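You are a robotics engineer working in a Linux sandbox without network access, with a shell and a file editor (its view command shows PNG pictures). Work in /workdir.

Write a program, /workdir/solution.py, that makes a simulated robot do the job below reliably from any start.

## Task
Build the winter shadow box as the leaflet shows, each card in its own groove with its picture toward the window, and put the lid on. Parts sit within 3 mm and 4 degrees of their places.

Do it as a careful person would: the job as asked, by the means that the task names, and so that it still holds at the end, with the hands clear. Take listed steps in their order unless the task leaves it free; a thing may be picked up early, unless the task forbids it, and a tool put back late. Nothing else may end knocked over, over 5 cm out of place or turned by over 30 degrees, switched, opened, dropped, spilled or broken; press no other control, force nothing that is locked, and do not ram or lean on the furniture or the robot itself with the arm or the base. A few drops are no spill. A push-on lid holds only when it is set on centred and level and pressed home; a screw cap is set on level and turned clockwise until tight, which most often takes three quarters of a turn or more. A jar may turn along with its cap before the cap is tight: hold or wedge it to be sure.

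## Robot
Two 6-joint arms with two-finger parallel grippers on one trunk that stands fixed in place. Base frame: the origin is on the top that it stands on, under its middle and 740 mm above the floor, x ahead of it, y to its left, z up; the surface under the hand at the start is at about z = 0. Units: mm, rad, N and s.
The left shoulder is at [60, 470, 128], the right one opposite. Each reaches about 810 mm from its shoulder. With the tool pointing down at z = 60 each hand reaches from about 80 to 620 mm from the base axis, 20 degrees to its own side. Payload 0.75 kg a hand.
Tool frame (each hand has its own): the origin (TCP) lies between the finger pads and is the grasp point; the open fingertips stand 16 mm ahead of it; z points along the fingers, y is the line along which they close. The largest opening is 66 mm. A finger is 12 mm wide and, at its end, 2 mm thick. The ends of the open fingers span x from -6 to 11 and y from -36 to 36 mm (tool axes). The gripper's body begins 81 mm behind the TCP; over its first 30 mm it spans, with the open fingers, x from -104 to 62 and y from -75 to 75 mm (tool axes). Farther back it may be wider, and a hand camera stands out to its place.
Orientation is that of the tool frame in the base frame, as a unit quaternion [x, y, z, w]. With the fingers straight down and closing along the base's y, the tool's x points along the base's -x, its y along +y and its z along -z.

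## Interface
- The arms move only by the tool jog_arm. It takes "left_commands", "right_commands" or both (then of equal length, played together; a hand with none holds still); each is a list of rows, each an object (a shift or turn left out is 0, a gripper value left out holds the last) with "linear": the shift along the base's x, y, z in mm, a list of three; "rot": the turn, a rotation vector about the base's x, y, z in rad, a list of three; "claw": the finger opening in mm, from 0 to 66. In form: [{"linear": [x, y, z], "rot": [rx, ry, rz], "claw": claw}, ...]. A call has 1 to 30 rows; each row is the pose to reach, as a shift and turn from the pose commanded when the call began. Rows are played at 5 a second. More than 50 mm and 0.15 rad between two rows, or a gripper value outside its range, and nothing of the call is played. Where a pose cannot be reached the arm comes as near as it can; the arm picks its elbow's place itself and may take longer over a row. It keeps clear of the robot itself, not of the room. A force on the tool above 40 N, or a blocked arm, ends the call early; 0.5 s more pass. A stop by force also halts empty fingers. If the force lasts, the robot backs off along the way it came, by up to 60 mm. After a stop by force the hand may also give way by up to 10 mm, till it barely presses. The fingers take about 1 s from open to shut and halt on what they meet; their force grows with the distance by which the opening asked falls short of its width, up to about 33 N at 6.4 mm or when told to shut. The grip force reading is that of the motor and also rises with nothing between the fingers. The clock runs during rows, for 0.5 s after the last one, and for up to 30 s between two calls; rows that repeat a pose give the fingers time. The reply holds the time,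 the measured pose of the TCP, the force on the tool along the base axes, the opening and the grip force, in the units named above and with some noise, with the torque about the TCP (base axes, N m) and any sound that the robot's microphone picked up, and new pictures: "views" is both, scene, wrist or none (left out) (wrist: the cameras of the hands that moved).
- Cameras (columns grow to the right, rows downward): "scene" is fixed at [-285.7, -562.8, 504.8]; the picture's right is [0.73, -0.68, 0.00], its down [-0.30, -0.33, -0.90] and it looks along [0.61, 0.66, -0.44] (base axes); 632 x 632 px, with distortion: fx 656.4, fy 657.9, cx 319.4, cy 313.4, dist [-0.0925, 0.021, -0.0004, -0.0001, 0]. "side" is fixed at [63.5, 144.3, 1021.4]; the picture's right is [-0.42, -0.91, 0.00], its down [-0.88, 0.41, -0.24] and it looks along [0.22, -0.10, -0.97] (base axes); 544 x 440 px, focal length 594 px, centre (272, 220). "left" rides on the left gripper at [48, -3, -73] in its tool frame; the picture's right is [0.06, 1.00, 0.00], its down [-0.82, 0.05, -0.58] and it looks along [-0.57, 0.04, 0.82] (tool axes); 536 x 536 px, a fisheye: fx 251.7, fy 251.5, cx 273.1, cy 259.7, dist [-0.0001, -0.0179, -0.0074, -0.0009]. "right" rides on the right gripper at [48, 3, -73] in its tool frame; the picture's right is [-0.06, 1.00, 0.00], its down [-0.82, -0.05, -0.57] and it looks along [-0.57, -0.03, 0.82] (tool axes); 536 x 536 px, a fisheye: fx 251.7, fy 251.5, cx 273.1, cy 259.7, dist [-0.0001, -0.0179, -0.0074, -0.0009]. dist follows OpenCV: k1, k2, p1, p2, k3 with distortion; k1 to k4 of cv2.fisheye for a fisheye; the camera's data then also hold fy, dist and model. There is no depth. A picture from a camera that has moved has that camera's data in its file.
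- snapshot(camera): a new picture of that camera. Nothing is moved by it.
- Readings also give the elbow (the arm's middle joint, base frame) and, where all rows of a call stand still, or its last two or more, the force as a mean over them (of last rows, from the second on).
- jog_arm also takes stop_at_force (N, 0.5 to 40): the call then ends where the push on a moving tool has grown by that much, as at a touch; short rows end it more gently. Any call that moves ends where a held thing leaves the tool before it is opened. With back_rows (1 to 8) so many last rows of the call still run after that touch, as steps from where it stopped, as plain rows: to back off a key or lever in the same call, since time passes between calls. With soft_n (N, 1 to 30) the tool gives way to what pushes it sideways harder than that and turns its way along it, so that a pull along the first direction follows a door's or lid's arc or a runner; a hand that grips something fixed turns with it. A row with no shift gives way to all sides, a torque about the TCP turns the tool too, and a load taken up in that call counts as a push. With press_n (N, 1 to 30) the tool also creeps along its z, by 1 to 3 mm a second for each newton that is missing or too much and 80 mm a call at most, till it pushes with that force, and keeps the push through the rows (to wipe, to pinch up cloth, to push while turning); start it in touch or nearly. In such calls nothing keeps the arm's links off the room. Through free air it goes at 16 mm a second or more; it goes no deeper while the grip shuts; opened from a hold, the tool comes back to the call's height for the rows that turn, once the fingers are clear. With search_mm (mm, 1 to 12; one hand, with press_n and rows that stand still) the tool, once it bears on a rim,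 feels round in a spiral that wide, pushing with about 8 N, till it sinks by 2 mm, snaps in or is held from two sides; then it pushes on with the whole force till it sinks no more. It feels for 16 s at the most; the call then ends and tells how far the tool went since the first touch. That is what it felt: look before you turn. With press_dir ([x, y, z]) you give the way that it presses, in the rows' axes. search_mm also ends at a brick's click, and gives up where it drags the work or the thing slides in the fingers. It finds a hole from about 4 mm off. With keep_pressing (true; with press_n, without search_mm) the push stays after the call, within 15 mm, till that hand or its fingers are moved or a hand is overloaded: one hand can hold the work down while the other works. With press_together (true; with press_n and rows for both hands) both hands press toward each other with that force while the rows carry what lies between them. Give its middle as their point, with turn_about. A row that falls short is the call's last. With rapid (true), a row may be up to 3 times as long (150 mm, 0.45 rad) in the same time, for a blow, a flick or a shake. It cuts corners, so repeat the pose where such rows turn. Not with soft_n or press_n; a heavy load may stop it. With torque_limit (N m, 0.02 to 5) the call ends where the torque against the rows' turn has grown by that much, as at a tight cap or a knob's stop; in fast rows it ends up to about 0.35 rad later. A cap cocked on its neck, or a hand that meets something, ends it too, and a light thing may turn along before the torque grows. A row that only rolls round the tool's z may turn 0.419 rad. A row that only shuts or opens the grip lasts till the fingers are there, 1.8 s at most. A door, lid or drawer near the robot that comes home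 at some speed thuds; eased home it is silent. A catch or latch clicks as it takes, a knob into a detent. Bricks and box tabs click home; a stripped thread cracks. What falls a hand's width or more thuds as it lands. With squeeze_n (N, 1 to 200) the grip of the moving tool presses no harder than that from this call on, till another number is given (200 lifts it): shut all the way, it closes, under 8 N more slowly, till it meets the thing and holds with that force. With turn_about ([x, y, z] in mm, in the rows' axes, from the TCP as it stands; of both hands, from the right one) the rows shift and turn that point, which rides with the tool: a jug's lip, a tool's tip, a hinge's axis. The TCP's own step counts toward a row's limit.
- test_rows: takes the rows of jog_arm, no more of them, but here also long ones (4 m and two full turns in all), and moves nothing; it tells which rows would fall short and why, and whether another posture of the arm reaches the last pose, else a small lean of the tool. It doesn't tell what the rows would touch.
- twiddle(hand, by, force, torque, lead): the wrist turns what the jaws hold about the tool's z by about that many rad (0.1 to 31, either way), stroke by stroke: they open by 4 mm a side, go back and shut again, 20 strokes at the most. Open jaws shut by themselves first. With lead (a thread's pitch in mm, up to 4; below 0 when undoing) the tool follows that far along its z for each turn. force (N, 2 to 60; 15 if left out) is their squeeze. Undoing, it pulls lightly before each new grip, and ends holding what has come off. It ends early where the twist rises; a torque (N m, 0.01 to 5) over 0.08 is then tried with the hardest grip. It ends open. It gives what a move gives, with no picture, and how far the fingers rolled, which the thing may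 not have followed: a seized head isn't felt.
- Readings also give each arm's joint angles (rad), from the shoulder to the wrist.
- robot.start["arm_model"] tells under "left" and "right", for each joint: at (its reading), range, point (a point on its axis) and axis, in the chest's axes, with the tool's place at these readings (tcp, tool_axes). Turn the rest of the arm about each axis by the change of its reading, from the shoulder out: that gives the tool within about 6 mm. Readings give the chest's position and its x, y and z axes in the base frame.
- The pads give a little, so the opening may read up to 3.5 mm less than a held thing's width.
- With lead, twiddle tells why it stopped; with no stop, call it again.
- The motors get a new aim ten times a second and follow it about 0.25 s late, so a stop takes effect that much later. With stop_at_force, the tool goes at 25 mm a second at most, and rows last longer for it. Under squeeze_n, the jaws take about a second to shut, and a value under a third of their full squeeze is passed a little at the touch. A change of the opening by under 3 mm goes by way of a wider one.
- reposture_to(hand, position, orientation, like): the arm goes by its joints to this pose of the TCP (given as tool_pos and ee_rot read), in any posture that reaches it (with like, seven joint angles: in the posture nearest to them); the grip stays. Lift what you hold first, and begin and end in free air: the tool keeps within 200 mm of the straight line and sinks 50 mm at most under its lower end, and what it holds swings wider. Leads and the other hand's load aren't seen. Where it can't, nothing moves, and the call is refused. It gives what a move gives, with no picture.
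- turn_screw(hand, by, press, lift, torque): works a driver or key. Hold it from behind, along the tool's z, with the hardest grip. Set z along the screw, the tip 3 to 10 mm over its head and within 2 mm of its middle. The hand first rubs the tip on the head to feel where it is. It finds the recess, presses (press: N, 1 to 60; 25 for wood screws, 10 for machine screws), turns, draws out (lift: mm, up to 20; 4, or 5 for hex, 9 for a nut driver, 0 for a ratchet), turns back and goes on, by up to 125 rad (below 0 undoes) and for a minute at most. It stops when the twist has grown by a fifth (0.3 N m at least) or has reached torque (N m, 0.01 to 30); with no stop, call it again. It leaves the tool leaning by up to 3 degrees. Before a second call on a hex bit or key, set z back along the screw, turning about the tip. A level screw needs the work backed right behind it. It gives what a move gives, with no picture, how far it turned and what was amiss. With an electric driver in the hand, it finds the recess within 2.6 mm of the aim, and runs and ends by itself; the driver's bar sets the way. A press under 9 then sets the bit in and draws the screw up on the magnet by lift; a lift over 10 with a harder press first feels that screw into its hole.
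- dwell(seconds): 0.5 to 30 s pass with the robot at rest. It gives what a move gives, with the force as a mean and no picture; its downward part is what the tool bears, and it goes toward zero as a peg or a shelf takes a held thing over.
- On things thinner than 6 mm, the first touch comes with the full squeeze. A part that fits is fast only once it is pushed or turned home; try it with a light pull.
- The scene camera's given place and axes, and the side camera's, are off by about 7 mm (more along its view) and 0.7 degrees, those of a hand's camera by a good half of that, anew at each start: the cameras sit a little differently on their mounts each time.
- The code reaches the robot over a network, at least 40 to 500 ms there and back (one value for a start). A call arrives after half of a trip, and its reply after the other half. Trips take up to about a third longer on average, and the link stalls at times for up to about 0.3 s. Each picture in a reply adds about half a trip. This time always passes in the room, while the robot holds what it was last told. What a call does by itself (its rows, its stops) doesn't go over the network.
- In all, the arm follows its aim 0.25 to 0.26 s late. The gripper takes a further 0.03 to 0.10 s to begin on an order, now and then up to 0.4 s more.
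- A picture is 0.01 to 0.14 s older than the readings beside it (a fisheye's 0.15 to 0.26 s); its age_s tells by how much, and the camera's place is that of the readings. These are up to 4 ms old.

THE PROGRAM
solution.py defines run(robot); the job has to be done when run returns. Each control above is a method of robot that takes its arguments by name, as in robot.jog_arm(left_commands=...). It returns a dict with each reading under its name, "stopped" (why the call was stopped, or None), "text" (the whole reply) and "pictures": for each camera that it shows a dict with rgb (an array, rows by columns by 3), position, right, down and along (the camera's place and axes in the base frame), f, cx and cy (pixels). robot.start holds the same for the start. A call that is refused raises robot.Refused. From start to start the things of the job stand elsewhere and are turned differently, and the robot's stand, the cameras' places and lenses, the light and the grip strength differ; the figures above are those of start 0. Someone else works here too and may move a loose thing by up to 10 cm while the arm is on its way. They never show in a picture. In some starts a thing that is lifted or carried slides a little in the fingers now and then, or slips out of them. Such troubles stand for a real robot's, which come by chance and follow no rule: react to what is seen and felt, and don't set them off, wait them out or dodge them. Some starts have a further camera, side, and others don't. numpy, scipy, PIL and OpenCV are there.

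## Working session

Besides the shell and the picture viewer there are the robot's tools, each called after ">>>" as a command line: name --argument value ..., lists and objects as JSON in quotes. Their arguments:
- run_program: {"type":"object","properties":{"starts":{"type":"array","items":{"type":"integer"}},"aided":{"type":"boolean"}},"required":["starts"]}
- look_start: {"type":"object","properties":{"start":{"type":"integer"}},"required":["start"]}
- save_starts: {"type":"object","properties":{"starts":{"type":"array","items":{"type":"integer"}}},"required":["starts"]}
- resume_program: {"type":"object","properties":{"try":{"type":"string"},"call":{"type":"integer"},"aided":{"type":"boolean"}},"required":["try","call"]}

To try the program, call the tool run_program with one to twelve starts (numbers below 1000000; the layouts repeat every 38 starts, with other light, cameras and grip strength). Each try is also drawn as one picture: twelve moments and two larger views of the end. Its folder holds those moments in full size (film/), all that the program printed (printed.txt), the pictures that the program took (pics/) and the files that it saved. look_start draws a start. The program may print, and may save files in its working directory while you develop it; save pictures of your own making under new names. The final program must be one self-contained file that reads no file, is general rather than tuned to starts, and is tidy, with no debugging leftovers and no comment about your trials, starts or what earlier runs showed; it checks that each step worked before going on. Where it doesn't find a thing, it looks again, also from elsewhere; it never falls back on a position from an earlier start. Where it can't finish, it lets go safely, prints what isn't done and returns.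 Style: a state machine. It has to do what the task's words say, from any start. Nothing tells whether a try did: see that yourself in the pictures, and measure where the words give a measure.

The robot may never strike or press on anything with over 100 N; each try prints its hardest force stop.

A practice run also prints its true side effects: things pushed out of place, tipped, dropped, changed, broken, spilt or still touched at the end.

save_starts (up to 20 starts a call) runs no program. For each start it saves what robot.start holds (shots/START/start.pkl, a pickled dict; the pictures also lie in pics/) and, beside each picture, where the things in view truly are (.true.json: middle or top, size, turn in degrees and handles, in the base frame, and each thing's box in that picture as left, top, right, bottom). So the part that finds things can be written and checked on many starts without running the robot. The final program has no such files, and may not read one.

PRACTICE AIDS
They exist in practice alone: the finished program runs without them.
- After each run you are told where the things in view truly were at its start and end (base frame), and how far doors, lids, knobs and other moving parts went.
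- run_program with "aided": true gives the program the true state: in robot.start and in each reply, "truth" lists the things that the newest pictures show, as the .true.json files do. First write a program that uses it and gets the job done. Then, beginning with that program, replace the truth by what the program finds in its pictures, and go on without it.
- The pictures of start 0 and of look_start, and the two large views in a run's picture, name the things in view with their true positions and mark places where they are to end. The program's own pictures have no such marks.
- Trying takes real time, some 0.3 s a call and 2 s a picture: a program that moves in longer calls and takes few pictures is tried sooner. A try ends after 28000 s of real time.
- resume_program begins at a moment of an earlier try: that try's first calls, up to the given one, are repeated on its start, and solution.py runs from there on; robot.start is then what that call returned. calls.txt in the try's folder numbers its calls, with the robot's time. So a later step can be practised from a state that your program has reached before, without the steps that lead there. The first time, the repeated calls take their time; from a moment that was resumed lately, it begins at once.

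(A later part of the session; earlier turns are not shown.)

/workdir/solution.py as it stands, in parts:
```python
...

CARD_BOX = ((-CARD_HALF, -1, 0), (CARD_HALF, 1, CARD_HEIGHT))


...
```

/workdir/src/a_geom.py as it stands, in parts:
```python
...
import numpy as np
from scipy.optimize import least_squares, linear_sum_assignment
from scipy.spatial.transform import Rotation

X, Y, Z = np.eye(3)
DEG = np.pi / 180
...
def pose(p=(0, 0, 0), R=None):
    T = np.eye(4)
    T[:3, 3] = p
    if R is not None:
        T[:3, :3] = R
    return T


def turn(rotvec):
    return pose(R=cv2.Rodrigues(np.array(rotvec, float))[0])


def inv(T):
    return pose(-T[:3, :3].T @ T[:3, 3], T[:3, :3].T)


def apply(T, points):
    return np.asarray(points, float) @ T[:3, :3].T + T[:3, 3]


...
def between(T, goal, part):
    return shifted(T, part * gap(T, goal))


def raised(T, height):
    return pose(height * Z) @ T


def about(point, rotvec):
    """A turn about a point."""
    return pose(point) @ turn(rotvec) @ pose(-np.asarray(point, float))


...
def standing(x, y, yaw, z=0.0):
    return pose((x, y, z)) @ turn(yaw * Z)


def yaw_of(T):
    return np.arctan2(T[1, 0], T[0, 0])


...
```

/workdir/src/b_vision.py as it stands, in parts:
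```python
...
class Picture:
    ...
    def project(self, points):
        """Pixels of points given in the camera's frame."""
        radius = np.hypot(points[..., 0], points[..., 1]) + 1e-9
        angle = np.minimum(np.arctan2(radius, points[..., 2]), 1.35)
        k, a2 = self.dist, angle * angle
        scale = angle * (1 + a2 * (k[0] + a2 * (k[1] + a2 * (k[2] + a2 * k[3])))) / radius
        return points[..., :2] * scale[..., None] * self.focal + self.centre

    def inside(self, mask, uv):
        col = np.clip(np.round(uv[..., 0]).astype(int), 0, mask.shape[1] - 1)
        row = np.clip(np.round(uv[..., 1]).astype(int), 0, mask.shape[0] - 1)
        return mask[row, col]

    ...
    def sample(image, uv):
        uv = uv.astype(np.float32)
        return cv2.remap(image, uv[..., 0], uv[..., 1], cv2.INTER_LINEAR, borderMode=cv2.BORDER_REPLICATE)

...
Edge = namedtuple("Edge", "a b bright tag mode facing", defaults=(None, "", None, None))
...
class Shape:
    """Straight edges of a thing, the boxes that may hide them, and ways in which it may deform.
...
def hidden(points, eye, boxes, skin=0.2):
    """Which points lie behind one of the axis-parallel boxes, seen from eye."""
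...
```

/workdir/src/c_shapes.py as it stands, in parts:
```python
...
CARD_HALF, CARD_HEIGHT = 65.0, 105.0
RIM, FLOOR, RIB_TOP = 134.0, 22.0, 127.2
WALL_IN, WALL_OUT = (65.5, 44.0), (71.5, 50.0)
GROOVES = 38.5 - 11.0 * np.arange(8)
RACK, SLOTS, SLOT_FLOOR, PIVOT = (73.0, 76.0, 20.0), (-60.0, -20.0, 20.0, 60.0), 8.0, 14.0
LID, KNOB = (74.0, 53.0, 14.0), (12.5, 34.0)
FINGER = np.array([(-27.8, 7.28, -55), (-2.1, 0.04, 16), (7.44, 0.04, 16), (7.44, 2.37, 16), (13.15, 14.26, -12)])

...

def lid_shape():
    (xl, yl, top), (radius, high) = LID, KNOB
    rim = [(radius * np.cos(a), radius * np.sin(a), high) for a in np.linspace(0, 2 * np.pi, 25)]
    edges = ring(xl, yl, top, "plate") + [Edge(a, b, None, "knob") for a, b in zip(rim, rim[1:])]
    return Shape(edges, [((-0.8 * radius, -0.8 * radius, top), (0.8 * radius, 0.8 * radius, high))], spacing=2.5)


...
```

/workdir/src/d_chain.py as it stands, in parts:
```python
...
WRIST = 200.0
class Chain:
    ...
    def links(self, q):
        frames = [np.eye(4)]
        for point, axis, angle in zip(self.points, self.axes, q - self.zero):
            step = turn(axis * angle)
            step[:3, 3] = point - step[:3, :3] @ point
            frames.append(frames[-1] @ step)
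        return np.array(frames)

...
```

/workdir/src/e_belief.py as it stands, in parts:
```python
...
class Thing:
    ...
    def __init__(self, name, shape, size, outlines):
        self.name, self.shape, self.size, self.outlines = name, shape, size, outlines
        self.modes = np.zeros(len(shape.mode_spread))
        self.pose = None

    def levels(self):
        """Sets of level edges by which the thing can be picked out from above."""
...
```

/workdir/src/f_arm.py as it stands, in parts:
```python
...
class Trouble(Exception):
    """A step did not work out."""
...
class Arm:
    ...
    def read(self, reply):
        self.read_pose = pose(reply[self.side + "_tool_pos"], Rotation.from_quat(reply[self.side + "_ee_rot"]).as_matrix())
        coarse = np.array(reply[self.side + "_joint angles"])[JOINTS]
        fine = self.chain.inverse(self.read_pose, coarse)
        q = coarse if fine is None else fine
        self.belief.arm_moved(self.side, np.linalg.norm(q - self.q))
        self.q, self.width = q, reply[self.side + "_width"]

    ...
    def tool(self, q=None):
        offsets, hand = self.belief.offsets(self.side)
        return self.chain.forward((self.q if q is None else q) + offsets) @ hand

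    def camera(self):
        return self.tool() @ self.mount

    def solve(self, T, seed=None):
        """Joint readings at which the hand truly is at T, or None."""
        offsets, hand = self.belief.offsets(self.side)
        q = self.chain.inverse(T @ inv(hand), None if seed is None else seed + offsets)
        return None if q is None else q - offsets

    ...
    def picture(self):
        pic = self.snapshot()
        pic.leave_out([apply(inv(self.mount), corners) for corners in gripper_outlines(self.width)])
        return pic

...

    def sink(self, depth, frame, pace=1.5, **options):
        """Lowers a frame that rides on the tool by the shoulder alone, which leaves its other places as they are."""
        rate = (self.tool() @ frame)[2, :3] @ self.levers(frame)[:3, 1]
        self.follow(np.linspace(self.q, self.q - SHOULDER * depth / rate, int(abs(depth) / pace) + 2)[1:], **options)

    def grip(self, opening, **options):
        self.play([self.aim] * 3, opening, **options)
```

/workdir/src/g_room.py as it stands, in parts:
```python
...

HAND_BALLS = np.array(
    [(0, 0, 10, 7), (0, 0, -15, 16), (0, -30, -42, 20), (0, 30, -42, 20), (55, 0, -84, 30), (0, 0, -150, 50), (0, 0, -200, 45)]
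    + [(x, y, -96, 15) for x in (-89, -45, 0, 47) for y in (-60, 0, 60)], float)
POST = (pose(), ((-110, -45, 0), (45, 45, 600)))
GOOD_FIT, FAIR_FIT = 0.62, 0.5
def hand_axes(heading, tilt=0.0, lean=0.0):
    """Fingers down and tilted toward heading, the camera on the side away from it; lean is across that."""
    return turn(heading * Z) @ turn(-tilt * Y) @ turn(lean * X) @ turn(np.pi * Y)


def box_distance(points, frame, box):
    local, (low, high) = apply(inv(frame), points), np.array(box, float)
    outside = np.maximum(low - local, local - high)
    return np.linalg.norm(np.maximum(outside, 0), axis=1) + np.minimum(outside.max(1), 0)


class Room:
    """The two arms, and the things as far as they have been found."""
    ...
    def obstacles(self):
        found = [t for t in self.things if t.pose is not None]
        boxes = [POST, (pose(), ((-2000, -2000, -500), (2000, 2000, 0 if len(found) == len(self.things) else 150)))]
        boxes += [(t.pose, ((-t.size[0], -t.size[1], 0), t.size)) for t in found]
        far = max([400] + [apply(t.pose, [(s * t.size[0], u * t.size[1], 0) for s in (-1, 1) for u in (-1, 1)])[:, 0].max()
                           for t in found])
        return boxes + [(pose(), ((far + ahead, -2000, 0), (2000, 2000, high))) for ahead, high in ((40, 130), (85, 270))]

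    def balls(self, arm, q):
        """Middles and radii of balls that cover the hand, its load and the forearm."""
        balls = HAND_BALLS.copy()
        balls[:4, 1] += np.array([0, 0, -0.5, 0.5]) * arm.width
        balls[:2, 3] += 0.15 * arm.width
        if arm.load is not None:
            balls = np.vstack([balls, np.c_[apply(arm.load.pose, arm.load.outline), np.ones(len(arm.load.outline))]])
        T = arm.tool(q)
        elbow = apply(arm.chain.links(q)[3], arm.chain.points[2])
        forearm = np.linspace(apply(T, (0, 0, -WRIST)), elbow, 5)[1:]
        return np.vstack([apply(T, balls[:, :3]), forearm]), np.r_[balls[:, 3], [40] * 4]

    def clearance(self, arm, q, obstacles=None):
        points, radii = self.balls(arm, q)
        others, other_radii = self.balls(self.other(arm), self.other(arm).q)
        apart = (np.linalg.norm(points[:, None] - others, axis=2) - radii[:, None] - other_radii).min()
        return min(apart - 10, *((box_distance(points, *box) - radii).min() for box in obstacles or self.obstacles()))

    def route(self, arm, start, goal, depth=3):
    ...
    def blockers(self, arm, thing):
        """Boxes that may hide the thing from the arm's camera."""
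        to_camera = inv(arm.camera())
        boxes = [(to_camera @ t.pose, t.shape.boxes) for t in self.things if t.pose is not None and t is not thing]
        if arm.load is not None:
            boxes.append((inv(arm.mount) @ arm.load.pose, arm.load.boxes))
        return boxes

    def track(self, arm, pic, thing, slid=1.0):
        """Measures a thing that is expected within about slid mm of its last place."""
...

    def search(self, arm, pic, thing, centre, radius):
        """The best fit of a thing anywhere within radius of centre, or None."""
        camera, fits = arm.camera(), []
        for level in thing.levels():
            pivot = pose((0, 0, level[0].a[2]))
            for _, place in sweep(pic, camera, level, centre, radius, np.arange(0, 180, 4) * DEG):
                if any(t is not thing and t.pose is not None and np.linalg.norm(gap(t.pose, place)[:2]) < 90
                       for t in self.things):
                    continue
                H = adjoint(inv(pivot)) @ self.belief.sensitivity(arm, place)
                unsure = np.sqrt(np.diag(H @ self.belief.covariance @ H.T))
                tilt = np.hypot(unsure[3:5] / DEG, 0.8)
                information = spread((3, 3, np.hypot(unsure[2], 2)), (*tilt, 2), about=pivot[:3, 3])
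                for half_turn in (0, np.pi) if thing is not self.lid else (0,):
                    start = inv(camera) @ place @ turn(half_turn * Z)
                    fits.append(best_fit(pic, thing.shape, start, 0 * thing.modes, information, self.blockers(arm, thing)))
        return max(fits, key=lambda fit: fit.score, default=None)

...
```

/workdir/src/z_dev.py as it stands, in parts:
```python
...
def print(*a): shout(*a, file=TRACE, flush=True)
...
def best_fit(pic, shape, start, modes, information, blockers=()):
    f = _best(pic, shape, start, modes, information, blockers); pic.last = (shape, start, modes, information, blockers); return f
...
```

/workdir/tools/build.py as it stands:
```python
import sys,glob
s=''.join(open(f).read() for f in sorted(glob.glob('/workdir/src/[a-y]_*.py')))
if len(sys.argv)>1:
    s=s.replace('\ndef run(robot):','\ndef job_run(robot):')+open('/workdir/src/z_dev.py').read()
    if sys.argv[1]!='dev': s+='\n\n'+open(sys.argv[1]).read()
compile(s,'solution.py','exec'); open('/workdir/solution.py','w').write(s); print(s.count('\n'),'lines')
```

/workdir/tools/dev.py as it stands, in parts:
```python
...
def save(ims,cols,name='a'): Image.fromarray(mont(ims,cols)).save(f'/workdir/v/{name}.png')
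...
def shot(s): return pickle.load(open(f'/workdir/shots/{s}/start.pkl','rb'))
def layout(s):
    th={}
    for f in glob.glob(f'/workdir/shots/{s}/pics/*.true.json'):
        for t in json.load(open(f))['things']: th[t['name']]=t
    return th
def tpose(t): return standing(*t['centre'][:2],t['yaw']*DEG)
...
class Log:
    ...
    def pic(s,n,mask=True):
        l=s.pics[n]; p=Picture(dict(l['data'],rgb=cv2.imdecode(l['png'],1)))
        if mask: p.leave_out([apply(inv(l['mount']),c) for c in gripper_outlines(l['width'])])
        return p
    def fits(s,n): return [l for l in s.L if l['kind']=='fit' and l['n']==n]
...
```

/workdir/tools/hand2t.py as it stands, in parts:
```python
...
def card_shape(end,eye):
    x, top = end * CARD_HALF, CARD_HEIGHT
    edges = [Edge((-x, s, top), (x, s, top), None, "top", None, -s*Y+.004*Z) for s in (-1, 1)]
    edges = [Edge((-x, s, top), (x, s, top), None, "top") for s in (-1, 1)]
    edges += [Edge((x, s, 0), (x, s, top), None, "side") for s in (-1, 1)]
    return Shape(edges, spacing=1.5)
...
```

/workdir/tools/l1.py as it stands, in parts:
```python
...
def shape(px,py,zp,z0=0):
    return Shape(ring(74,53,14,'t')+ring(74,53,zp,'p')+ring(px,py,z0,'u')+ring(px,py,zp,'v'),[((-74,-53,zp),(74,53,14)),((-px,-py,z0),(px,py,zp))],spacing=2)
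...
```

```bash
cd /workdir; cp -r src src_old1; python3 - <<'E'
import re
def sub(f,a,b,c=1):
    s=open(f).read(); assert a in s,(f,a); open(f,'w').write(s.replace(a,b,c))
sub('src/a_geom.py','from scipy.optimize import least_squares, linear_sum_assignment\nfrom scipy.spatial.transform import Rotation\n','from scipy.optimize import linear_sum_assignment\nfrom scipy.spatial.transform import Rotation\nfrom scipy.special import ndtr\n')
sub('src/c_shapes.py','LID, KNOB = (74.0, 53.0, 14.0), (12.5, 34.0)','LID, KNOB, PLUG = (74.0, 53.0, 12.3), (12.8, 34.0), 7.0')
sub('src/c_shapes.py','RIM, FLOOR, RIB_TOP = 134.0, 22.0, 127.2','RIM, FLOOR, RIB_TOP = 134.0, 22.5, 127.2')
sub('src/c_shapes.py','def lid_shape():','''def card_shape():
    x, top = CARD_HALF, CARD_HEIGHT
    edges = []
    for s in (-1, 1):
        edges += [Edge((-x, s, z), (x, s, z), None, "long") for z in (0, top)]
        edges += [Edge((t * x, s, 0), (t * x, s, top), None, "short") for t in (-1, 1)]
    return Shape(edges, [CARD_BOX])


def lid_shape():''')
sub('src/c_shapes.py','RIM, FLOOR, RIB_TOP','CARD_BOX = ((-CARD_HALF, -1, 0), (CARD_HALF, 1, CARD_HEIGHT))\nRIM, FLOOR, RIB_TOP')
sub('src/c_shapes.py','FINGER = np','LID_BOX = ((-LID[0], -LID[1], 0), LID)\nFINGER = np')
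sub('src/e_belief.py','        self.pose = None\n\n    def levels','        self.pose = self.last = None\n\n    def levels')
s=open('src/f_arm.py').read()
i=s.index('    def sink('); j=s.index('    def grip(')
open('src/f_arm.py','w').write(s[:i]+s[j:])
s=open('src/g_room.py').read()
i=s.index('HAND_BALLS = '); j=s.index('POST = ')
s=s[:i]+'''FINGER_BALLS = np.array([(3, s * y, z, r) for s in (-1, 1) for y, z, r in ((1, 10, 7), (6, -15, 15))]
                        + [(x, s * 14, -50, 19) for s in (-1, 1) for x in (-16, 11)], float)
BODY_BALLS = np.array([(x, y, -98, 24) for x in (-20, 8) for y in (-56, -20, 20, 56)]
                      + [(53, 0, -86, 18), (-60, 0, -115, 30), (-92, 0, -118, 34), (0, 0, -150, 48), (0, 0, -200, 45)], float)
'''+s[j:]
open('src/g_room.py','w').write(s)
sub('src/g_room.py','''    def balls(self, arm, q):
        """Middles and radii of balls that cover the hand, its load and the forearm."""
        balls = HAND_BALLS.copy()
        balls[:4, 1] += np.array([0, 0, -0.5, 0.5]) * arm.width
        balls[:2, 3] += 0.15 * arm.width
        if arm.load is not None:
            balls = np.vstack([balls, np.c_[apply(arm.load.pose, arm.load.outline), np.ones(len(arm.load.outline))]])
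        T = arm.tool(q)
        elbow = apply(arm.chain.links(q)[3], arm.chain.points[2])
        forearm = np.linspace(apply(T, (0, 0, -WRIST)), elbow, 5)[1:]
        return np.vstack([apply(T, balls[:, :3]), forearm]), np.r_[balls[:, 3], [40] * 4]

    def clearance(self, arm, q, obstacles=None):
        points, radii = self.balls(arm, q)
        others, other_radii = self.balls(self.other(arm), self.other(arm).q)
        apart = (np.linalg.norm(points[:, None] - others, axis=2) - radii[:, None] - other_radii).min()
        return min(apart - 10, *((box_distance(points, *box) - radii).min() for box in obstacles or self.obstacles()))
''','''    def clearance(self, arm, q, obstacles=None):
        balls = arm_balls(arm, q, arm.width, arm.load)
        other = self.other(arm)
        return min(distance_apart(balls, arm_balls(other, other.q, other.width, other.load)) - 10,
                   distance_to_boxes(balls, obstacles or self.obstacles()))
''')
sub('src/g_room.py','''def box_distance(points, frame, box):
    local, (low, high) = apply(inv(frame), points), np.array(box, float)
    outside = np.maximum(low - local, local - high)
    return np.linalg.norm(np.maximum(outside, 0), axis=1) + np.minimum(outside.max(1), 0)
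''','''def arm_balls(arm, q, width, load=None):
    """Middles and radii of balls that cover the fingers (tips first), the hand, its load and the forearm."""
    balls = np.vstack([FINGER_BALLS + np.outer(np.sign(FINGER_BALLS[:, 1]), (0, width / 2, 0, 0)), BODY_BALLS])
    if load is not None:
        balls = np.vstack([balls, np.c_[apply(load.pose, load.outline), np.ones(len(load.outline))]])
    T = arm.tool(q)
    elbow = apply(arm.chain.links(q)[3], arm.chain.points[2])
    forearm = np.linspace(apply(T, (0, 0, -WRIST)), elbow, 5)[1:]
    return np.c_[np.vstack([apply(T, balls[:, :3]), forearm]), np.r_[balls[:, 3], [40] * 4]]


def distance_apart(balls, others):
    return (np.linalg.norm(balls[:, None, :3] - others[:, :3], axis=2) - balls[:, None, 3] - others[:, 3]).min()


def distance_to_boxes(balls, boxes):
    distances = []
    for frame, (low, high) in boxes:
        local = apply(inv(frame), balls[:, :3])
        outside = np.maximum(np.subtract(low, local), np.subtract(local, high))
        distances.append(np.linalg.norm(np.maximum(outside, 0), axis=1) + np.minimum(outside.max(1), 0) - balls[:, 3])
    return np.min(distances)
''')
sub('src/g_room.py','''                for half_turn in (0, np.pi) if thing is not self.lid else (0,):
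                    start = inv(camera) @ place @ turn(half_turn * Z)
                    fits.append(best_fit(pic, thing.shape, start, 0 * thing.modes, information, self.blockers(arm, thing)))
''','''                for T in (place, place @ turn(np.pi * Z)):
                    if thing.last is None or T[:3, 0] @ thing.last[:3, 0] > 0:
                        fits.append(best_fit(pic, thing.shape, inv(camera) @ T, 0 * thing.modes, information,
                                             self.blockers(arm, thing)))
''')
sub('src/g_room.py','''    def search(self''','''    def measure(self, arm, thing, pic=None):
        """Tracks a thing; one that is not there counts as lost."""
        fit = self.track(arm, pic or arm.picture(), thing)
        if fit is None:
            thing.last, thing.pose = thing.pose, None
            raise Trouble(f"the {thing.name} is not where it was")
        return fit

    def search(self''')
sub('tools/build.py',"if len(sys.argv)>1:","if len(sys.argv)==1: s=''.join(l for l in s.splitlines(True) if not l.rstrip().endswith('#D'))\nelse:")
E
cat > src/h_cards.py <<'E'


# ------------------------------------------------------------------ the cards

# The leaflet's cards from the back wall to the window, each with the tone of its frame against
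# the rack's wood: log brightness, red over green and blue over green.
CARDS = {"foil": (0.14, 0.0, 0.05), "sky": (-0.56, -0.42, 0.66), "mountain": (-0.1, 0.07, 0.62),
         "forest": (-0.6, -0.6, -0.1), "village": (-0.41, 0.68, 0.14), "snowman": (0.2, -0.13, 0.21),
         "tree": (-0.58, 0.18, -0.07), "arch": (-0.11, 0.07, -0.41)}
PAD = np.array([2.7, 0, 12.0])


def tone_misfits(pic, rack, fit):
    """For each slot of a rack seen from the front, how far its card's tone is from each of the leaflet's cards."""
    eye, run = inv(fit.pose)[:3, 3], np.linspace(-55, 55, 23)

    def tone(points, lean=0.0):
        points = np.array(points, float)
        uv = pic.project(apply(fit.pose, points[~hidden(points, eye, rack.shape.boxes)] + lean * Y))
        uv = uv[pic.inside(pic.free, uv)]
        if len(uv) < 6:
            raise Trouble("the cards do not show well enough")
        red, green, blue = np.median(pic.sample(pic.log, uv[None])[0], 0)
        return np.array([(red + green + blue) / 3, red - green, blue - green])

    wood = tone([(x, y, RACK[2]) for x in run for y in (-70, -40, 0, 40)])
    tones = [tone([(x, y - 1, SLOT_FLOOR + CARD_HEIGHT - 5) for x in run], 0.95 * lean) - wood
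             for y, lean in zip(SLOTS, fit.modes)]
    return np.linalg.norm((np.array(tones)[:, None] - list(CARDS.values())) * [0.3, 1, 1], axis=2)


def strip_evidence(pic, mount, held, end, moves):
    """For each move of a held card in its plane (x, z, turn), how well the picture shows its thin edge there.

    The camera lies in the card's plane, so the card shows as a strip. Points of that plane are
    complex numbers, counted from the camera. The strip is followed toward each of three corners.
    """
    def flat(point):
        return point[..., 2] + 1j * point[..., 0]

    def size(colour):
        return np.sqrt(0.35 * colour.mean(-1) ** 2 + 3 * colour.var(-1))

    eye, pixel, normal = flat(mount[:3, 3]), 1 / pic.focal[0], held[:3, 1]
    corners = flat(apply(held, np.array([(end, 0, 0), (end, 0, 1), (-end, 0, 1)]) * (CARD_HALF, 0, CARD_HEIGHT)))
    moved = (corners - flat(PAD))[:, None] * np.exp(1j * moves[:, 2]) + flat(PAD) + moves[:, 1] + 1j * moves[:, 0]
    foot, near, far = (moved - eye)[..., None]
    bearing = np.angle(corners - eye)
    runs = ((near, foot, np.angle(near) + pixel, int((bearing[0] - bearing[1]) / pixel) + 35, 1, 3),
            (far, near, bearing[1] - 40 * pixel, 70, 1, 10),
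            (near, far, bearing[2] + 42 * pixel, 75, -1, 10))
    total = 0
    for start, corner, first, count, way, memory in runs:
        steps = np.arange(count)
        rays = np.exp(1j * (first + way * pixel * steps)) * np.ones((len(moves), 1))
        reach = np.clip((start.conj() * corner).imag / (rays.conj() * (corner - start)).imag, 50, 260)
        hit = eye + rays * reach
        y = held[1, 3] - ((hit.imag - held[0, 3]) * normal[0] + (hit.real - held[2, 3]) * normal[2]) / normal[1]
        uv = [pic.project(apply(inv(mount), np.dstack([hit.imag, y + s * (1 + 2.2 * pixel * reach), hit.real])))
              for s in (0, -1, 1)]
        middle, left, right = (pic.sample(pic.log, points) for points in uv)
        covered = np.clip(way * (np.angle(corner) - np.angle(rays)) / pixel + 0.5, 0, 1) * pic.inside(pic.free, uv[0])
        behind, bleed = (left + right) / 2, 2 * ndtr(-1 / (1.15 * pixel * reach))[..., None]
        weight = (covered * (steps >= 1) * np.exp(-steps / memory))[..., None] + 1e-9
        colour = ((middle - bleed * behind) / (1 - bleed) * weight).sum(1, keepdims=True) / weight.sum(1, keepdims=True)
        unlike = size(middle - (1 - bleed) * colour - bleed * behind)
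        contrast = np.minimum(size(middle - behind), np.maximum(size(middle - left), size(middle - right)))
        total = total + (np.clip((np.minimum(contrast, 0.16) - unlike) / 0.05, -1, 1) * covered).sum(1)
    return total


def grid(*ticks):
    return np.array(np.meshgrid(*ticks)).reshape(len(ticks), -1).T


def card_in_hand(pic, mount, held, end):
    """The pose of a card in the tool frame: the one expected, unless the picture clearly shows another."""
    def best(moves):
        worth = strip_evidence(pic, mount, held, end, moves) - 0.5 * ((moves / [1.2, 3, 3 * DEG]) ** 2).sum(1)
        return moves[worth.argmax()], worth.max()

    unmoved = best(grid([-0.6, 0, 0.6], [-1, 0, 1], np.array([-0.4, 0, 0.4]) * DEG))[1]
    move = best(grid(np.arange(-4, 4.1, 1), np.arange(-8, 8.1, 2), np.arange(-9, 9.1, 0.6) * DEG))[0]
    move, worth = best(move + grid(np.arange(-1, 1.1, 0.5), np.arange(-2, 2.1, 1), np.arange(-1, 1.1, 0.25) * DEG))
    print(f'  hand {move * [1, 1, 57.3]} worth {worth:.0f} unmoved {unmoved:.0f}') #D
    if worth < unmoved + 10:
        return held
    return pose((move[0], 0, move[1])) @ about(PAD, move[2] * Y) @ held


class Load:
    """What a hand holds: its pose in the tool frame and the box round it."""

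    def __init__(self, T, box):
        self.pose, self.boxes = T, np.array([box], float)
        self.outline = grid(*(np.linspace(a, b, int((b - a) / 40) + 2) for a, b in zip(*box)))
E
cat > src/i_plan.py <<'E'


# ------------------------------------------------------------------ choosing grips

Grip = namedtuple("Grip", "end tilt offset depth")
Hold = namedtuple("Hold", "arm grip")
TOP_GRIPS = [Grip(end, tilt, offset, 9) for tilt, offset in ((0, 32), (10, 25), (20, 20), (-10, 50), (20, 45), (30, 45))
             for end in (1, -1)]
SIDE_GRIPS = [Grip(end, tilt, 57, depth) for tilt, depth in ((75, 27), (65, 35)) for end in (1, -1)]
MEETINGS = [standing(x, y, yaw, 185) for y in (20, 100, -60) for x in (280, 200, 360) for yaw in np.arange(12) * 30 * DEG]


def grip_pose(grip):
    """The tool in the card's frame: its camera at one end of the card, its body tilted toward that end."""
    axes = hand_axes(np.pi if grip.end > 0 else 0, grip.tilt * DEG)
    return pose((grip.end * grip.offset, 0, CARD_HEIGHT - grip.depth)) @ axes @ pose((-PAD[0], 0, -16))


def knob_pose(heading, tilt):
    """The tool in the lid's frame."""
    return pose((0, 0, KNOB[1] - 8)) @ hand_axes(heading, tilt * DEG) @ pose((-PAD[0], 0, -8))


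def dipped(card, end, degrees):
    """A card's pose, turned in its plane about the lower corner at one end so that the other corner rises."""
    return card @ about((end * CARD_HALF, 0, 0), end * degrees * DEG * Y)


def backed(tool, distance):
    return tool @ pose((0, 0, -distance))


class Planner:
    """Finds grips with which the arms can do a step, for the things as they stand now."""

    def __init__(self, room):
        self.room, self.obstacles = room, room.obstacles()
        self.reached = {}

    def balls(self, arm, tool, margin, width=18):
        """The arm's balls with its hand at a pose; None if its joints or its body have no room there."""
        key = arm.side, tool.tobytes()
        if key not in self.reached:
            q = arm.solve(tool)
            self.reached[key] = (-1, None) if q is None else (arm.chain.room(q), q)
        spare, q = self.reached[key]
        if spare < margin:
            return None
        balls = arm_balls(arm, q, width)
        return balls if distance_to_boxes(balls[4:], self.obstacles) > 3 else None

    def can(self, arm, *tools, margin=0.08):
        return all(tool is not None and self.balls(arm, tool, margin) is not None for tool in tools)

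    def aloft(self, hold, card, margin=0.08):
        """The tool's pose for a card held high; the card is dipped as far as the wrist needs."""
        tools = (dipped(card, hold.grip.end, dip) @ grip_pose(hold.grip) for dip in (4, 15, 25))
        return next((tool for tool in tools if self.can(hold.arm, tool, margin=margin)), None)

    def can_pick(self, hold, slot):
        G = grip_pose(hold.grip)
        return self.can(hold.arm, slot @ G, raised(slot, 45) @ G) and self.aloft(hold, raised(slot, 145)) is not None

    def can_seat(self, hold, seat, margin=0.08):
        G = grip_pose(hold.grip)
        return (hold.grip in TOP_GRIPS
                and self.can(hold.arm, raised(seat, 4) @ G, dipped(raised(seat, 120), hold.grip.end, 4) @ G, margin=margin)
                and self.aloft(hold, raised(seat, 137), margin) is not None)

    def meeting(self, giver, taker):
        """A pose in the air at which one hand can take a card from the other, or None."""
        Gg, Gt = grip_pose(giver.grip), grip_pose(taker.grip)
        hands = [np.c_[apply(G, balls[:, :3]), balls[:, 3]] for G in (Gg, Gt) for balls in [np.vstack([FINGER_BALLS, BODY_BALLS])]]
        if giver.arm is taker.arm or distance_apart(*hands) < 8:
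            return None
        for card in (dipped(place, taker.grip.end, dip) for dip in (10, 25) for place in MEETINGS):
            if (self.can(giver.arm, card @ Gg, backed(card @ Gg, 50), margin=0.2)
                    and self.can(taker.arm, card @ Gt, card @ pose(40 * Z) @ Gt, margin=0.2)
                    and self.side_view(taker, card) is not None
                    and distance_apart(self.balls(giver.arm, card @ Gg, 0)[-6:], self.balls(taker.arm, card @ Gt, 0)[-6:]) > 40):
                return card
        return None

    def side_view(self, hold, card):
        """A pose near the grip from which the hand sees the face of a card in the air."""
        tools = (card @ pose((0, aside, 45)) @ grip_pose(hold.grip) for aside in (-90, 90))
        return max((tool for tool in tools if self.can(hold.arm, tool)), key=hold.arm.room, default=None)

    def holds(self, grips):
        return [Hold(arm, grip) for grip in grips for arm in self.room.arms.values()]

    def chain(self, first, seat):
        """The fewest holds, beginning with one of first, by which a card gets to its seat."""
        for hold in first:
            if self.can_seat(hold, seat):
                return [hold]
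        last = [hold for hold in self.holds(TOP_GRIPS) if self.can_seat(hold, seat)]
        for taker in last:
            for giver in first:
                if self.meeting(giver, taker) is not None:
                    return [giver, taker]
        for taker in last:
            for middle in self.holds(SIDE_GRIPS):
                if self.meeting(middle, taker) is not None:
                    for giver in first:
                        if self.meeting(giver, middle) is not None:
                            return [giver, middle, taker]
        raise Trouble("no grip takes the card to its groove")

    def lid_move(self, start, goals, arms, tilts=(0, 15, 30)):
        """An arm, a grip and one of the goals such that the lid can go from start to there; or None."""
        for tilt in tilts:
            choices = []
            for arm in arms:
                for G in (knob_pose(heading, tilt) for heading in np.arange(8) * np.pi / 4):
                    if self.can(arm, start @ G, raised(start, 150 - start[2, 3]) @ G, margin=0.15):
                        choices += [(min(arm.room(start @ G), arm.room(goal @ G)), arm, G, goal) for goal in goals
                                    if self.can(arm, goal @ G, raised(goal, 45) @ G, margin=0.15)]
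            if choices:
                return max(choices, key=lambda choice: choice[0])[1:]
        return None
E
cat > tools/p1.py <<'E'
from dev import *
class Rb: pass
def mkroom(s):
    rb=Rb(); rb.start=shot(s); room=Room(rb); th=layout(s)
    room.case.pose=tpose(th['shadow box case']); room.lid.pose=tpose(th['shadow box lid'])
    for r,(a,b) in zip(room.racks,(('mountain','foil'),('snowman','forest'))):
        A,B=tpose(th[a+' card']),tpose(th[b+' card']); r.pose=between(A,B,.5)
    return room,th
if __name__=='__main__':
  for s in map(int,sys.argv[1:]) if sys.argv[1:] else range(38):
    room,th=mkroom(s); out=[]; t=time.time()
    for k,n in enumerate(CARDS):
        P=Planner(room); slot=raised(tpose(th[n+' card']),8); seat=room.case.pose@pose((0,GROOVES[k],FLOOR))
        try:
            ch=P.chain([h for h in P.holds(TOP_GRIPS+SIDE_GRIPS) if P.can_pick(h,slot)],seat)
            o='>'.join('%s%+d/%d'%(h.arm.side[0],h.grip.end,h.grip.tilt) for h in ch)
            if len(ch)>1: m=P.meeting(*ch[:2]); o+='@%d,%d,%d'%(*m[:2,3],yaw_of(m)/DEG)
        except Trouble: o='NONE'
        if not o.endswith('/0') or '>' in o: out.append(n[:3]+':'+o)
    for r in room.racks: r.size=(*RACK[:2],20)
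    P=Planner(room); W=raised(room.case.pose,127); seats=[W,W@turn(np.pi*Z)]; arms=list(room.arms.values())
    m=P.lid_move(room.lid.pose,seats,arms); lid='%s%d'%(m[0].side[0],np.arccos(-m[1][2,2])/DEG+.5) if m else 'relay'
    if not m:
        for r in room.racks:
            for a in range(4):
                top=raised(r.pose,20)@turn(a*np.pi/2*Z)
                m1=P.lid_move(room.lid.pose,[top],arms); m2=P.lid_move(top,seats,arms)
                if m1 and m2: lid='relay %s%d %s%d'%(m1[0].side[0],np.arccos(-m1[1][2,2])/DEG+.5,m2[0].side[0],np.arccos(-m2[1][2,2])/DEG+.5)
    print(s,' '.join(out),'| lid',lid,'%.0fs'%(time.time()-t),flush=True)
E
cd tools; timeout 560 python3 p1.py
```

```text
0 sky:r+1/75>l-1/0@280,20,-90 for:l-1/20>r+1/75>l-1/0@280,99,-90 sno:r+1/75>l-1/0@280,20,-90 tre:r+1/75>l-1/0@280,20,-90 | lid r30 3s
1 for:r+1/75>l-1/0@280,20,-90 tre:l-1/10 | lid r30 1s
2 sky:l-1/10 for:r+1/20 tre:r+1/10 | lid r30 1s
3  | lid relay r0 l15 2s
4 sky:l-1/10 for:r+1/20 tre:r+1/10 | lid r30 1s
5 sky:l-1/10 for:l-1/20 tre:l-1/10 | lid r30 1s
6  | lid l30 1s
7  | lid relay r0 l0 2s
8 sky:NONE for:NONE sno:NONE tre:NONE | lid r30 18s
9 sky:l-1/10 for:l-1/20 sno:l-1/10 tre:r+1/10 | lid r15 1s
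10 for:l-1/20 | lid r30 1s
11 sky:l-1/10 for:l-1/10 tre:l-1/10 | lid r30 1s
12  | lid relay r0 l0 2s
13 sky:l-1/10 for:l-1/20 sno:l-1/10 tre:r+1/75>l-1/0@280,20,-90 | lid r15 1s
14 sky:NONE for:NONE sno:NONE tre:NONE | lid relay r0 l15 11s
15 sno:l-1/10 | lid r15 1s
16  | lid l30 1s
17 for:l-1/10 | lid l30 1s
18 for:r+1/75>l-1/0@280,20,-90 sno:l-1/-10 tre:r+1/75>l-1/-10@280,100,-90 | lid relay r0 l15 3s
19  | lid r15 1s
20 for:l-1/20 tre:l-1/10 | lid r30 1s
21 for:l-1/20 tre:l-1/10 | lid r30 1s
22 sky:r+1/75>l-1/0@280,20,-90 for:l-1/10 sno:l-1/10 tre:l-1/10 | lid r30 1s
23  | lid relay r0 l0 2s
24 sky:l-1/20 for:l-1/20 sno:l-1/10 tre:l-1/20 | lid r30 1s
25 sky:l-1/20 for:r+1/75>l-1/0@280,20,-90 sno:l-1/10 tre:r+1/75>l-1/0@280,20,-90 | lid relay r0 l30 2s
26  | lid relay r0 l0 2s
27 sky:l-1/10 for:l-1/20 tre:l-1/10 | lid r30 1s
28  | lid relay r0 l0 2s
29 for:l-1/20 tre:l-1/10 | lid r30 1s
30 sky:l-1/10 for:r+1/10 sno:r+1/10 tre:r+1/10 | lid r15 1s
31 sky:l-1/10 for:l-1/20 tre:l-1/10 | lid l30 1s
32 sky:r+1/30 for:r+1/75>l-1/-10@280,100,-90 tre:l-1/10 | lid r30 2s
33 sky:l-1/10 for:r+1/20 sno:l-1/10 tre:r+1/10 | lid r30 1s
34 sky:l-1/10 for:l-1/20 tre:l-1/10 | lid r30 1s
35  | lid l30 1s
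36 sky:r+1/75>l-1/0@280,20,-90 for:l-1/20>r+1/75>l-1/0@280,99,-90 sno:r+1/75>l-1/0@280,20,-90 tre:l-1/20>r+1/75>l-1/0@280,99,-90 | lid r30 3s
37 sky:l-1/10 for:r+1/20 tre:l-1/10 | lid r30 1s
```

```bash
cd /workdir/tools; cat > p2.py <<'E'
from p1 import *
B=np.vstack([FINGER_BALLS,BODY_BALLS])
for g in SIDE_GRIPS[::2]:
  print(g,[(t.end,t.tilt,int(distance_apart(*[np.c_[apply(grip_pose(G),B[:,:3]),B[:,3]] for G in (g,t)]))) for t in TOP_GRIPS])
def why(P,arm,T):
    q=arm.solve(T)
    if q is None: return 'out'
    b=arm_balls(arm,q,18)[4:]; d=[distance_to_boxes(b,[o]) for o in P.obstacles]; i=int(np.argmin(d))
    j=np.argmin([distance_to_boxes(b[[k]],[P.obstacles[i]]) for k in range(len(b))])
    return '%.2f %s:%d b%d'%(arm.chain.room(q),'post floor case rackL rackR lid far1 far2'.split()[i],d[i],j+4)
for s,n,hs in ((0,'forest',['r 1 75','r 1 65']),(36,'forest',['r 1 75','r 1 65']),(1,'forest',['l -1 20','r 1 20','l -1 10']),(13,'tree',['l -1 10','l -1 20','r 1 10']),(22,'sky',['l -1 10','r 1 10','l -1 20']),(0,'sky',['l -1 10','l -1 20']),(8,'sky',['r -1 10','r 1 75','l 1 0']),(14,'sky',['r 1 75','l 1 0'])):
    room,th=mkroom(s); P=Planner(room); k=list(CARDS).index(n); slot=raised(tpose(th[n+' card']),8); seat=room.case.pose@pose((0,GROOVES[k],FLOOR))
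    for h in hs:
        a,e,t=h.split(); arm=room.arms['left' if a=='l' else 'right']; g=[g for g in TOP_GRIPS+SIDE_GRIPS if g.end==int(e) and g.tilt==int(t)][0]; G=grip_pose(g)
        print(s,n,h,'| pick',why(P,arm,slot@G),'|',why(P,arm,raised(slot,45)@G),'|',why(P,arm,dipped(raised(slot,145),g.end,4)@G),'| put',why(P,arm,raised(seat,4)@G),'|',why(P,arm,dipped(raised(seat,120),g.end,4)@G),'|',why(P,arm,dipped(raised(seat,137),g.end,4)@G))
E
python3 p2.py
```

```text
Grip(end=1, tilt=75, offset=57, depth=27) [(1, 0, 24), (-1, 0, 34), (1, 10, 19), (-1, 10, 55), (1, 20, 14), (-1, 20, 74), (1, -10, 12), (-1, -10, 27), (1, 20, -7), (-1, 20, 98), (1, 30, -30), (-1, 30, 99)]
Grip(end=1, tilt=65, offset=57, depth=35) [(1, 0, 5), (-1, 0, 9), (1, 10, 0), (-1, 10, 30), (1, 20, -6), (-1, 20, 54), (1, -10, 5), (-1, -10, 3), (1, 20, -25), (-1, 20, 78), (1, 30, -50), (-1, 30, 100)]
0 forest r 1 75 | pick 0.53 far1:-3 b12 | 0.69 far1:8 b12 | 0.98 far2:40 b12 | put out | out | out
0 forest r 1 65 | pick 0.70 far1:-4 b12 | 0.79 far1:17 b12 | 0.89 far2:41 b12 | put out | out | out
36 forest r 1 75 | pick 0.52 far1:-43 b12 | 0.60 far2:-3 b12 | 0.70 far2:-4 b12 | put 0.36 post:-83 b21 | 0.48 post:-80 b21 | 0.49 post:-79 b21
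36 forest r 1 65 | pick 0.57 far1:-32 b12 | 0.64 far2:-1 b12 | 0.74 far2:-3 b12 | put 0.41 post:-71 b21 | 0.50 post:-79 b21 | 0.50 post:-79 b21
1 forest l -1 20 | pick 0.61 rackR:30 b5 | 0.58 rackR:75 b5 | 0.20 far2:132 b15 | put 0.48 case:28 b7 | -0.06 far2:73 b16 | out
1 forest r 1 20 | pick 0.70 rackR:30 b7 | 0.84 rackR:75 b7 | 0.91 far2:146 b12 | put out | out | out
1 forest l -1 10 | pick 0.46 rackR:34 b5 | 0.25 rackR:79 b5 | out | put 0.65 case:33 b7 | 0.13 far2:87 b16 | 0.04 far2:97 b16
13 tree l -1 10 | pick 0.45 rackR:34 b5 | 0.23 rackR:79 b5 | out | put 0.94 post:15 b20 | 0.58 post:0 b20 | 0.53 post:0 b20
13 tree l -1 20 | pick 0.62 rackR:30 b5 | 0.60 rackR:75 b5 | 0.28 post:143 b12 | put 0.99 post:-3 b20 | 0.64 post:-7 b19 | 0.59 post:-7 b19
13 tree r 1 10 | pick 0.92 rackR:34 b7 | 0.94 rackR:79 b5 | 0.67 rackR:180 b7 | put 0.45 case:33 b5 | out | out
22 sky l -1 10 | pick 0.57 rackR:34 b7 | 0.45 post:68 b12 | out | put 0.67 case:33 b7 | 0.17 case:150 b7 | 0.07 case:167 b7
22 sky r 1 10 | pick 0.84 rackR:34 b5 | 0.99 rackR:79 b5 | 0.74 post:116 b11 | put 0.32 case:33 b5 | out | out
22 sky l -1 20 | pick 0.69 rackR:30 b7 | 0.71 post:66 b12 | 0.48 post:65 b12 | put 0.56 case:28 b7 | 0.06 case:145 b7 | out
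0 sky l -1 10 | pick 0.45 rackR:34 b5 | 0.22 rackR:79 b5 | out | put 0.42 case:33 b5 | 0.13 post:102 b15 | 0.05 post:102 b15
0 sky l -1 20 | pick 0.61 rackR:30 b5 | 0.58 case:73 b7 | 0.23 far2:143 b15 | put 0.40 case:28 b5 | -0.09 post:100 b15 | -0.22 post:100 b15
8 sky r -1 10 | pick 0.30 rackR:34 b5 | 0.31 rackR:79 b5 | 0.07 post:82 b12 | put 0.60 case:33 b5 | 0.16 post:72 b11 | out
8 sky r 1 75 | pick 0.29 lid:11 b16 | 0.48 rackR:36 b5 | 0.61 rackR:113 b16 | put out | out | out
8 sky l 1 0 | pick out | out | out | put 0.91 case:35 b7 | 0.61 post:71 b8 | 0.55 post:71 b8
14 sky r 1 75 | pick 0.45 lid:11 b16 | 0.63 rackR:37 b5 | 0.79 rackR:114 b16 | put out | out | out
14 sky l 1 0 | pick out | out | out | put 0.85 case:35 b7 | 0.56 case:152 b7 | 0.50 case:169 b7
```

```bash
cd /workdir/tools; cat > p3.py <<'E'
from p1 import *
import json
ims=[]
for s in (0,13):
    st=shot(s); d=st['pictures']['scene']; im=np.array(d['rgb']).copy()
    R=np.array([d['right'],d['down'],d['along']]); 
    def pr(P): 
        uv,_=cv2.projectPoints((np.array(P,float)-d['position'])@R.T,np.zeros(3),np.zeros(3),np.array([[d['f'],0,d['cx']],[0,d.get('fy',d['f']),d['cy']],[0,0,1.]]),np.array(d['dist'],float)); return uv[:,0]
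    for x in (0,-100):
      for z in range(0,601,100):
        u=pr([(x,0,z)])[0]; cv2.circle(im,tuple(int(v) for v in u),3,(255,0,0) if x==0 else (0,200,0),-1)
    ims.append(im)
save(ims,2)
for s in range(38):
    room,th=mkroom(s); far=Planner(room).obstacles[-1][1][0][0]-85; L=th.get('leaflet')
    T=tpose(L); c=apply(T,[(x,y,0) for x in(-210,210) for y in(-96.5,96.5)]); c=c[np.argsort(c[:,0])[:2]]
    print(s,int(far),(c[:,:2]-[far,0]).round().tolist(),end=' | ')
E
python3 p3.py
```

```text
0 400 [[54.0, -189.0], [69.0, 231.0]] | 1 400 [[54.0, 329.0], [83.0, -90.0]] | 2 430 [[17.0, -179.0], [39.0, 241.0]] | 3 487 [[42.0, 280.0], [42.0, -140.0]] | 4 418 [[40.0, 299.0], [48.0, -121.0]] | 5 400 [[49.0, -196.0], [71.0, 224.0]] | Traceback (most recent call last):
  File "/workdir/tools/p3.py", line 16, in <module>
    T=tpose(L); c=apply(T,[(x,y,0) for x in(-210,210) for y in(-96.5,96.5)]); c=c[np.argsort(c[:,0])[:2]]
  File "/workdir/tools/dev.py", line 21, in tpose
    def tpose(t): return standing(*t['centre'][:2],t['yaw']*DEG)
                                   ~^^^^^^^^^^
TypeError: 'NoneType' object is not subscriptable
```

View /workdir/v/a.png

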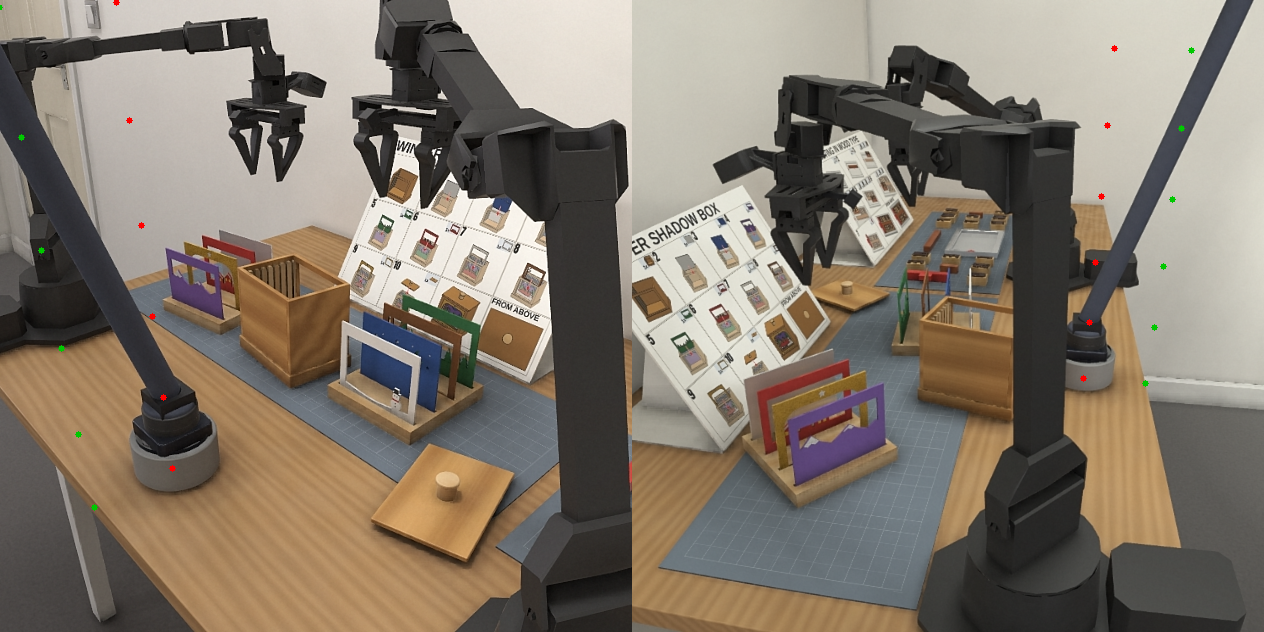

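```bash
cd /workdir; python3 - <<'E'
def sub(f,a,b,c=1):
    s=open(f).read(); assert a in s,(f,a); open(f,'w').write(s.replace(a,b,c))
sub('src/g_room.py','POST = (pose(), ((-110, -45, 0), (45, 45, 600)))','POST = [(pose(), ((-45, -45, 0), (45, 45, 100))), (pose(100 * Z) @ turn(-18 * DEG * Y), ((-25, -25, 0), (25, 25, 600)))]')
sub('src/g_room.py','boxes = [POST, (pose()','boxes = [*POST, (pose()')
sub('src/g_room.py','''        return boxes + [(pose(), ((far + ahead, -2000, 0), (2000, 2000, high))) for ahead, high in ((40, 130), (85, 270))]''',
'''        leaflet = pose((far + 12) * X) @ turn(31 * DEG * Y), ((0, -2000, 0), (2000, 2000, 335))
        return boxes + [leaflet]''')
sub('src/i_plan.py','''TOP_GRIPS = [Grip(end, tilt, offset, 9) for tilt, offset in ((0, 32), (10, 25), (20, 20), (-10, 50), (20, 45), (30, 45))
             for end in (1, -1)]''','''TOP_GRIPS = [Grip(end, tilt, offset, 9)
             for tilt, offset in ((0, 32), (10, 25), (15, 20), (20, 20), (-10, 50), (20, 45), (30, 45)) for end in (1, -1)]''')
sub('src/i_plan.py','raised(slot, 145)','raised(slot, 140)')
sub('src/i_plan.py','raised(seat, 137)','raised(seat, 130)')
sub('src/i_plan.py','''distance_apart(self.balls(giver.arm, card @ Gg, 0)[-6:], self.balls(taker.arm, card @ Gt, 0)[-6:]) > 40):''','''distance_apart(self.balls(giver.arm, card @ Gg, 0)[-4:], self.balls(taker.arm, card @ Gt, 0)[-4:]) > 40):''')
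E
cd tools; python3 - <<'E'
from p1 import *
for s in range(38):
    room,th=mkroom(s); far=room.obstacles()[-1][0][0,3]-12; L=th.get('leaflet')
    if not L: continue
    T=tpose(L); c=apply(T,[(x,y,0) for x in(-210,210) for y in(-96.5,96.5)]); c=c[np.argsort(c[:,0])[:2]]
    print(s,int(far),(c[:,0]-far).round().astype(int).tolist(),end=' | ')
E
echo; timeout 500 python3 p1.py | grep -e '>' -e NONE
```

```text
0 400 [54, 69] | 1 400 [54, 83] | 2 430 [17, 39] | 3 487 [42, 42] | 4 418 [40, 48] | 5 400 [49, 71] | 8 400 [52, 67] | 9 400 [81, 88] | 10 528 [-49, -42] | 11 406 [43, 72] | 12 404 [48, 56] | 13 572 [-98, -98] | 14 468 [33, 55] | 15 414 [36, 65] | 16 400 [15, 30] | 18 462 [-13, -5] | 20 449 [19, 19] | 21 400 [62, 62] | 22 465 [-3, 12] | 23 505 [-38, -31] | 24 465 [14, 14] | 25 504 [32, 32] | 27 400 [84, 84] | 28 400 [80, 80] | 29 506 [18, 25] | 30 400 [47, 69] | 31 407 [46, 68] | 32 447 [19, 26] | 34 400 [56, 71] | 36 484 [45, 52] | 37 517 [-49, -49] | 
0 sky:l-1/10 for:r+1/75>l-1/0@280,20,-90 sno:r+1/75>l-1/0@280,20,-90 tre:r+1/75>l-1/0@280,20,-90 | lid r30 3s
1 for:r+1/75>l-1/0@280,20,-90 tre:l-1/10 | lid r30 1s
8 sky:r-1/10 for:r+1/75>l+1/10@359,100,180 sno:r+1/75>l+1/10@359,100,180 tre:r+1/75>l+1/10@359,100,180 | lid r30 3s
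14 sky:NONE for:NONE sno:NONE tre:NONE | lid relay r0 l15 16s
18 for:r+1/75>l-1/0@280,20,-90 sno:l-1/-10 tre:r+1/75>l-1/-10@280,100,-90 | lid relay r0 l15 3s
25 sky:l-1/20 for:r+1/75>l-1/0@280,20,-90 sno:l-1/10 tre:r+1/75>l-1/0@280,20,-90 | lid relay r0 l30 2s
32 sky:r+1/30 for:r+1/75>l-1/0@280,20,-90 tre:l-1/10 | lid r30 1s
36 sky:r+1/30 for:l-1/20>r+1/75>l-1/0@280,99,-90 sno:l-1/20 tre:r+1/75>l-1/0@280,20,-90 | lid r30 2s
```

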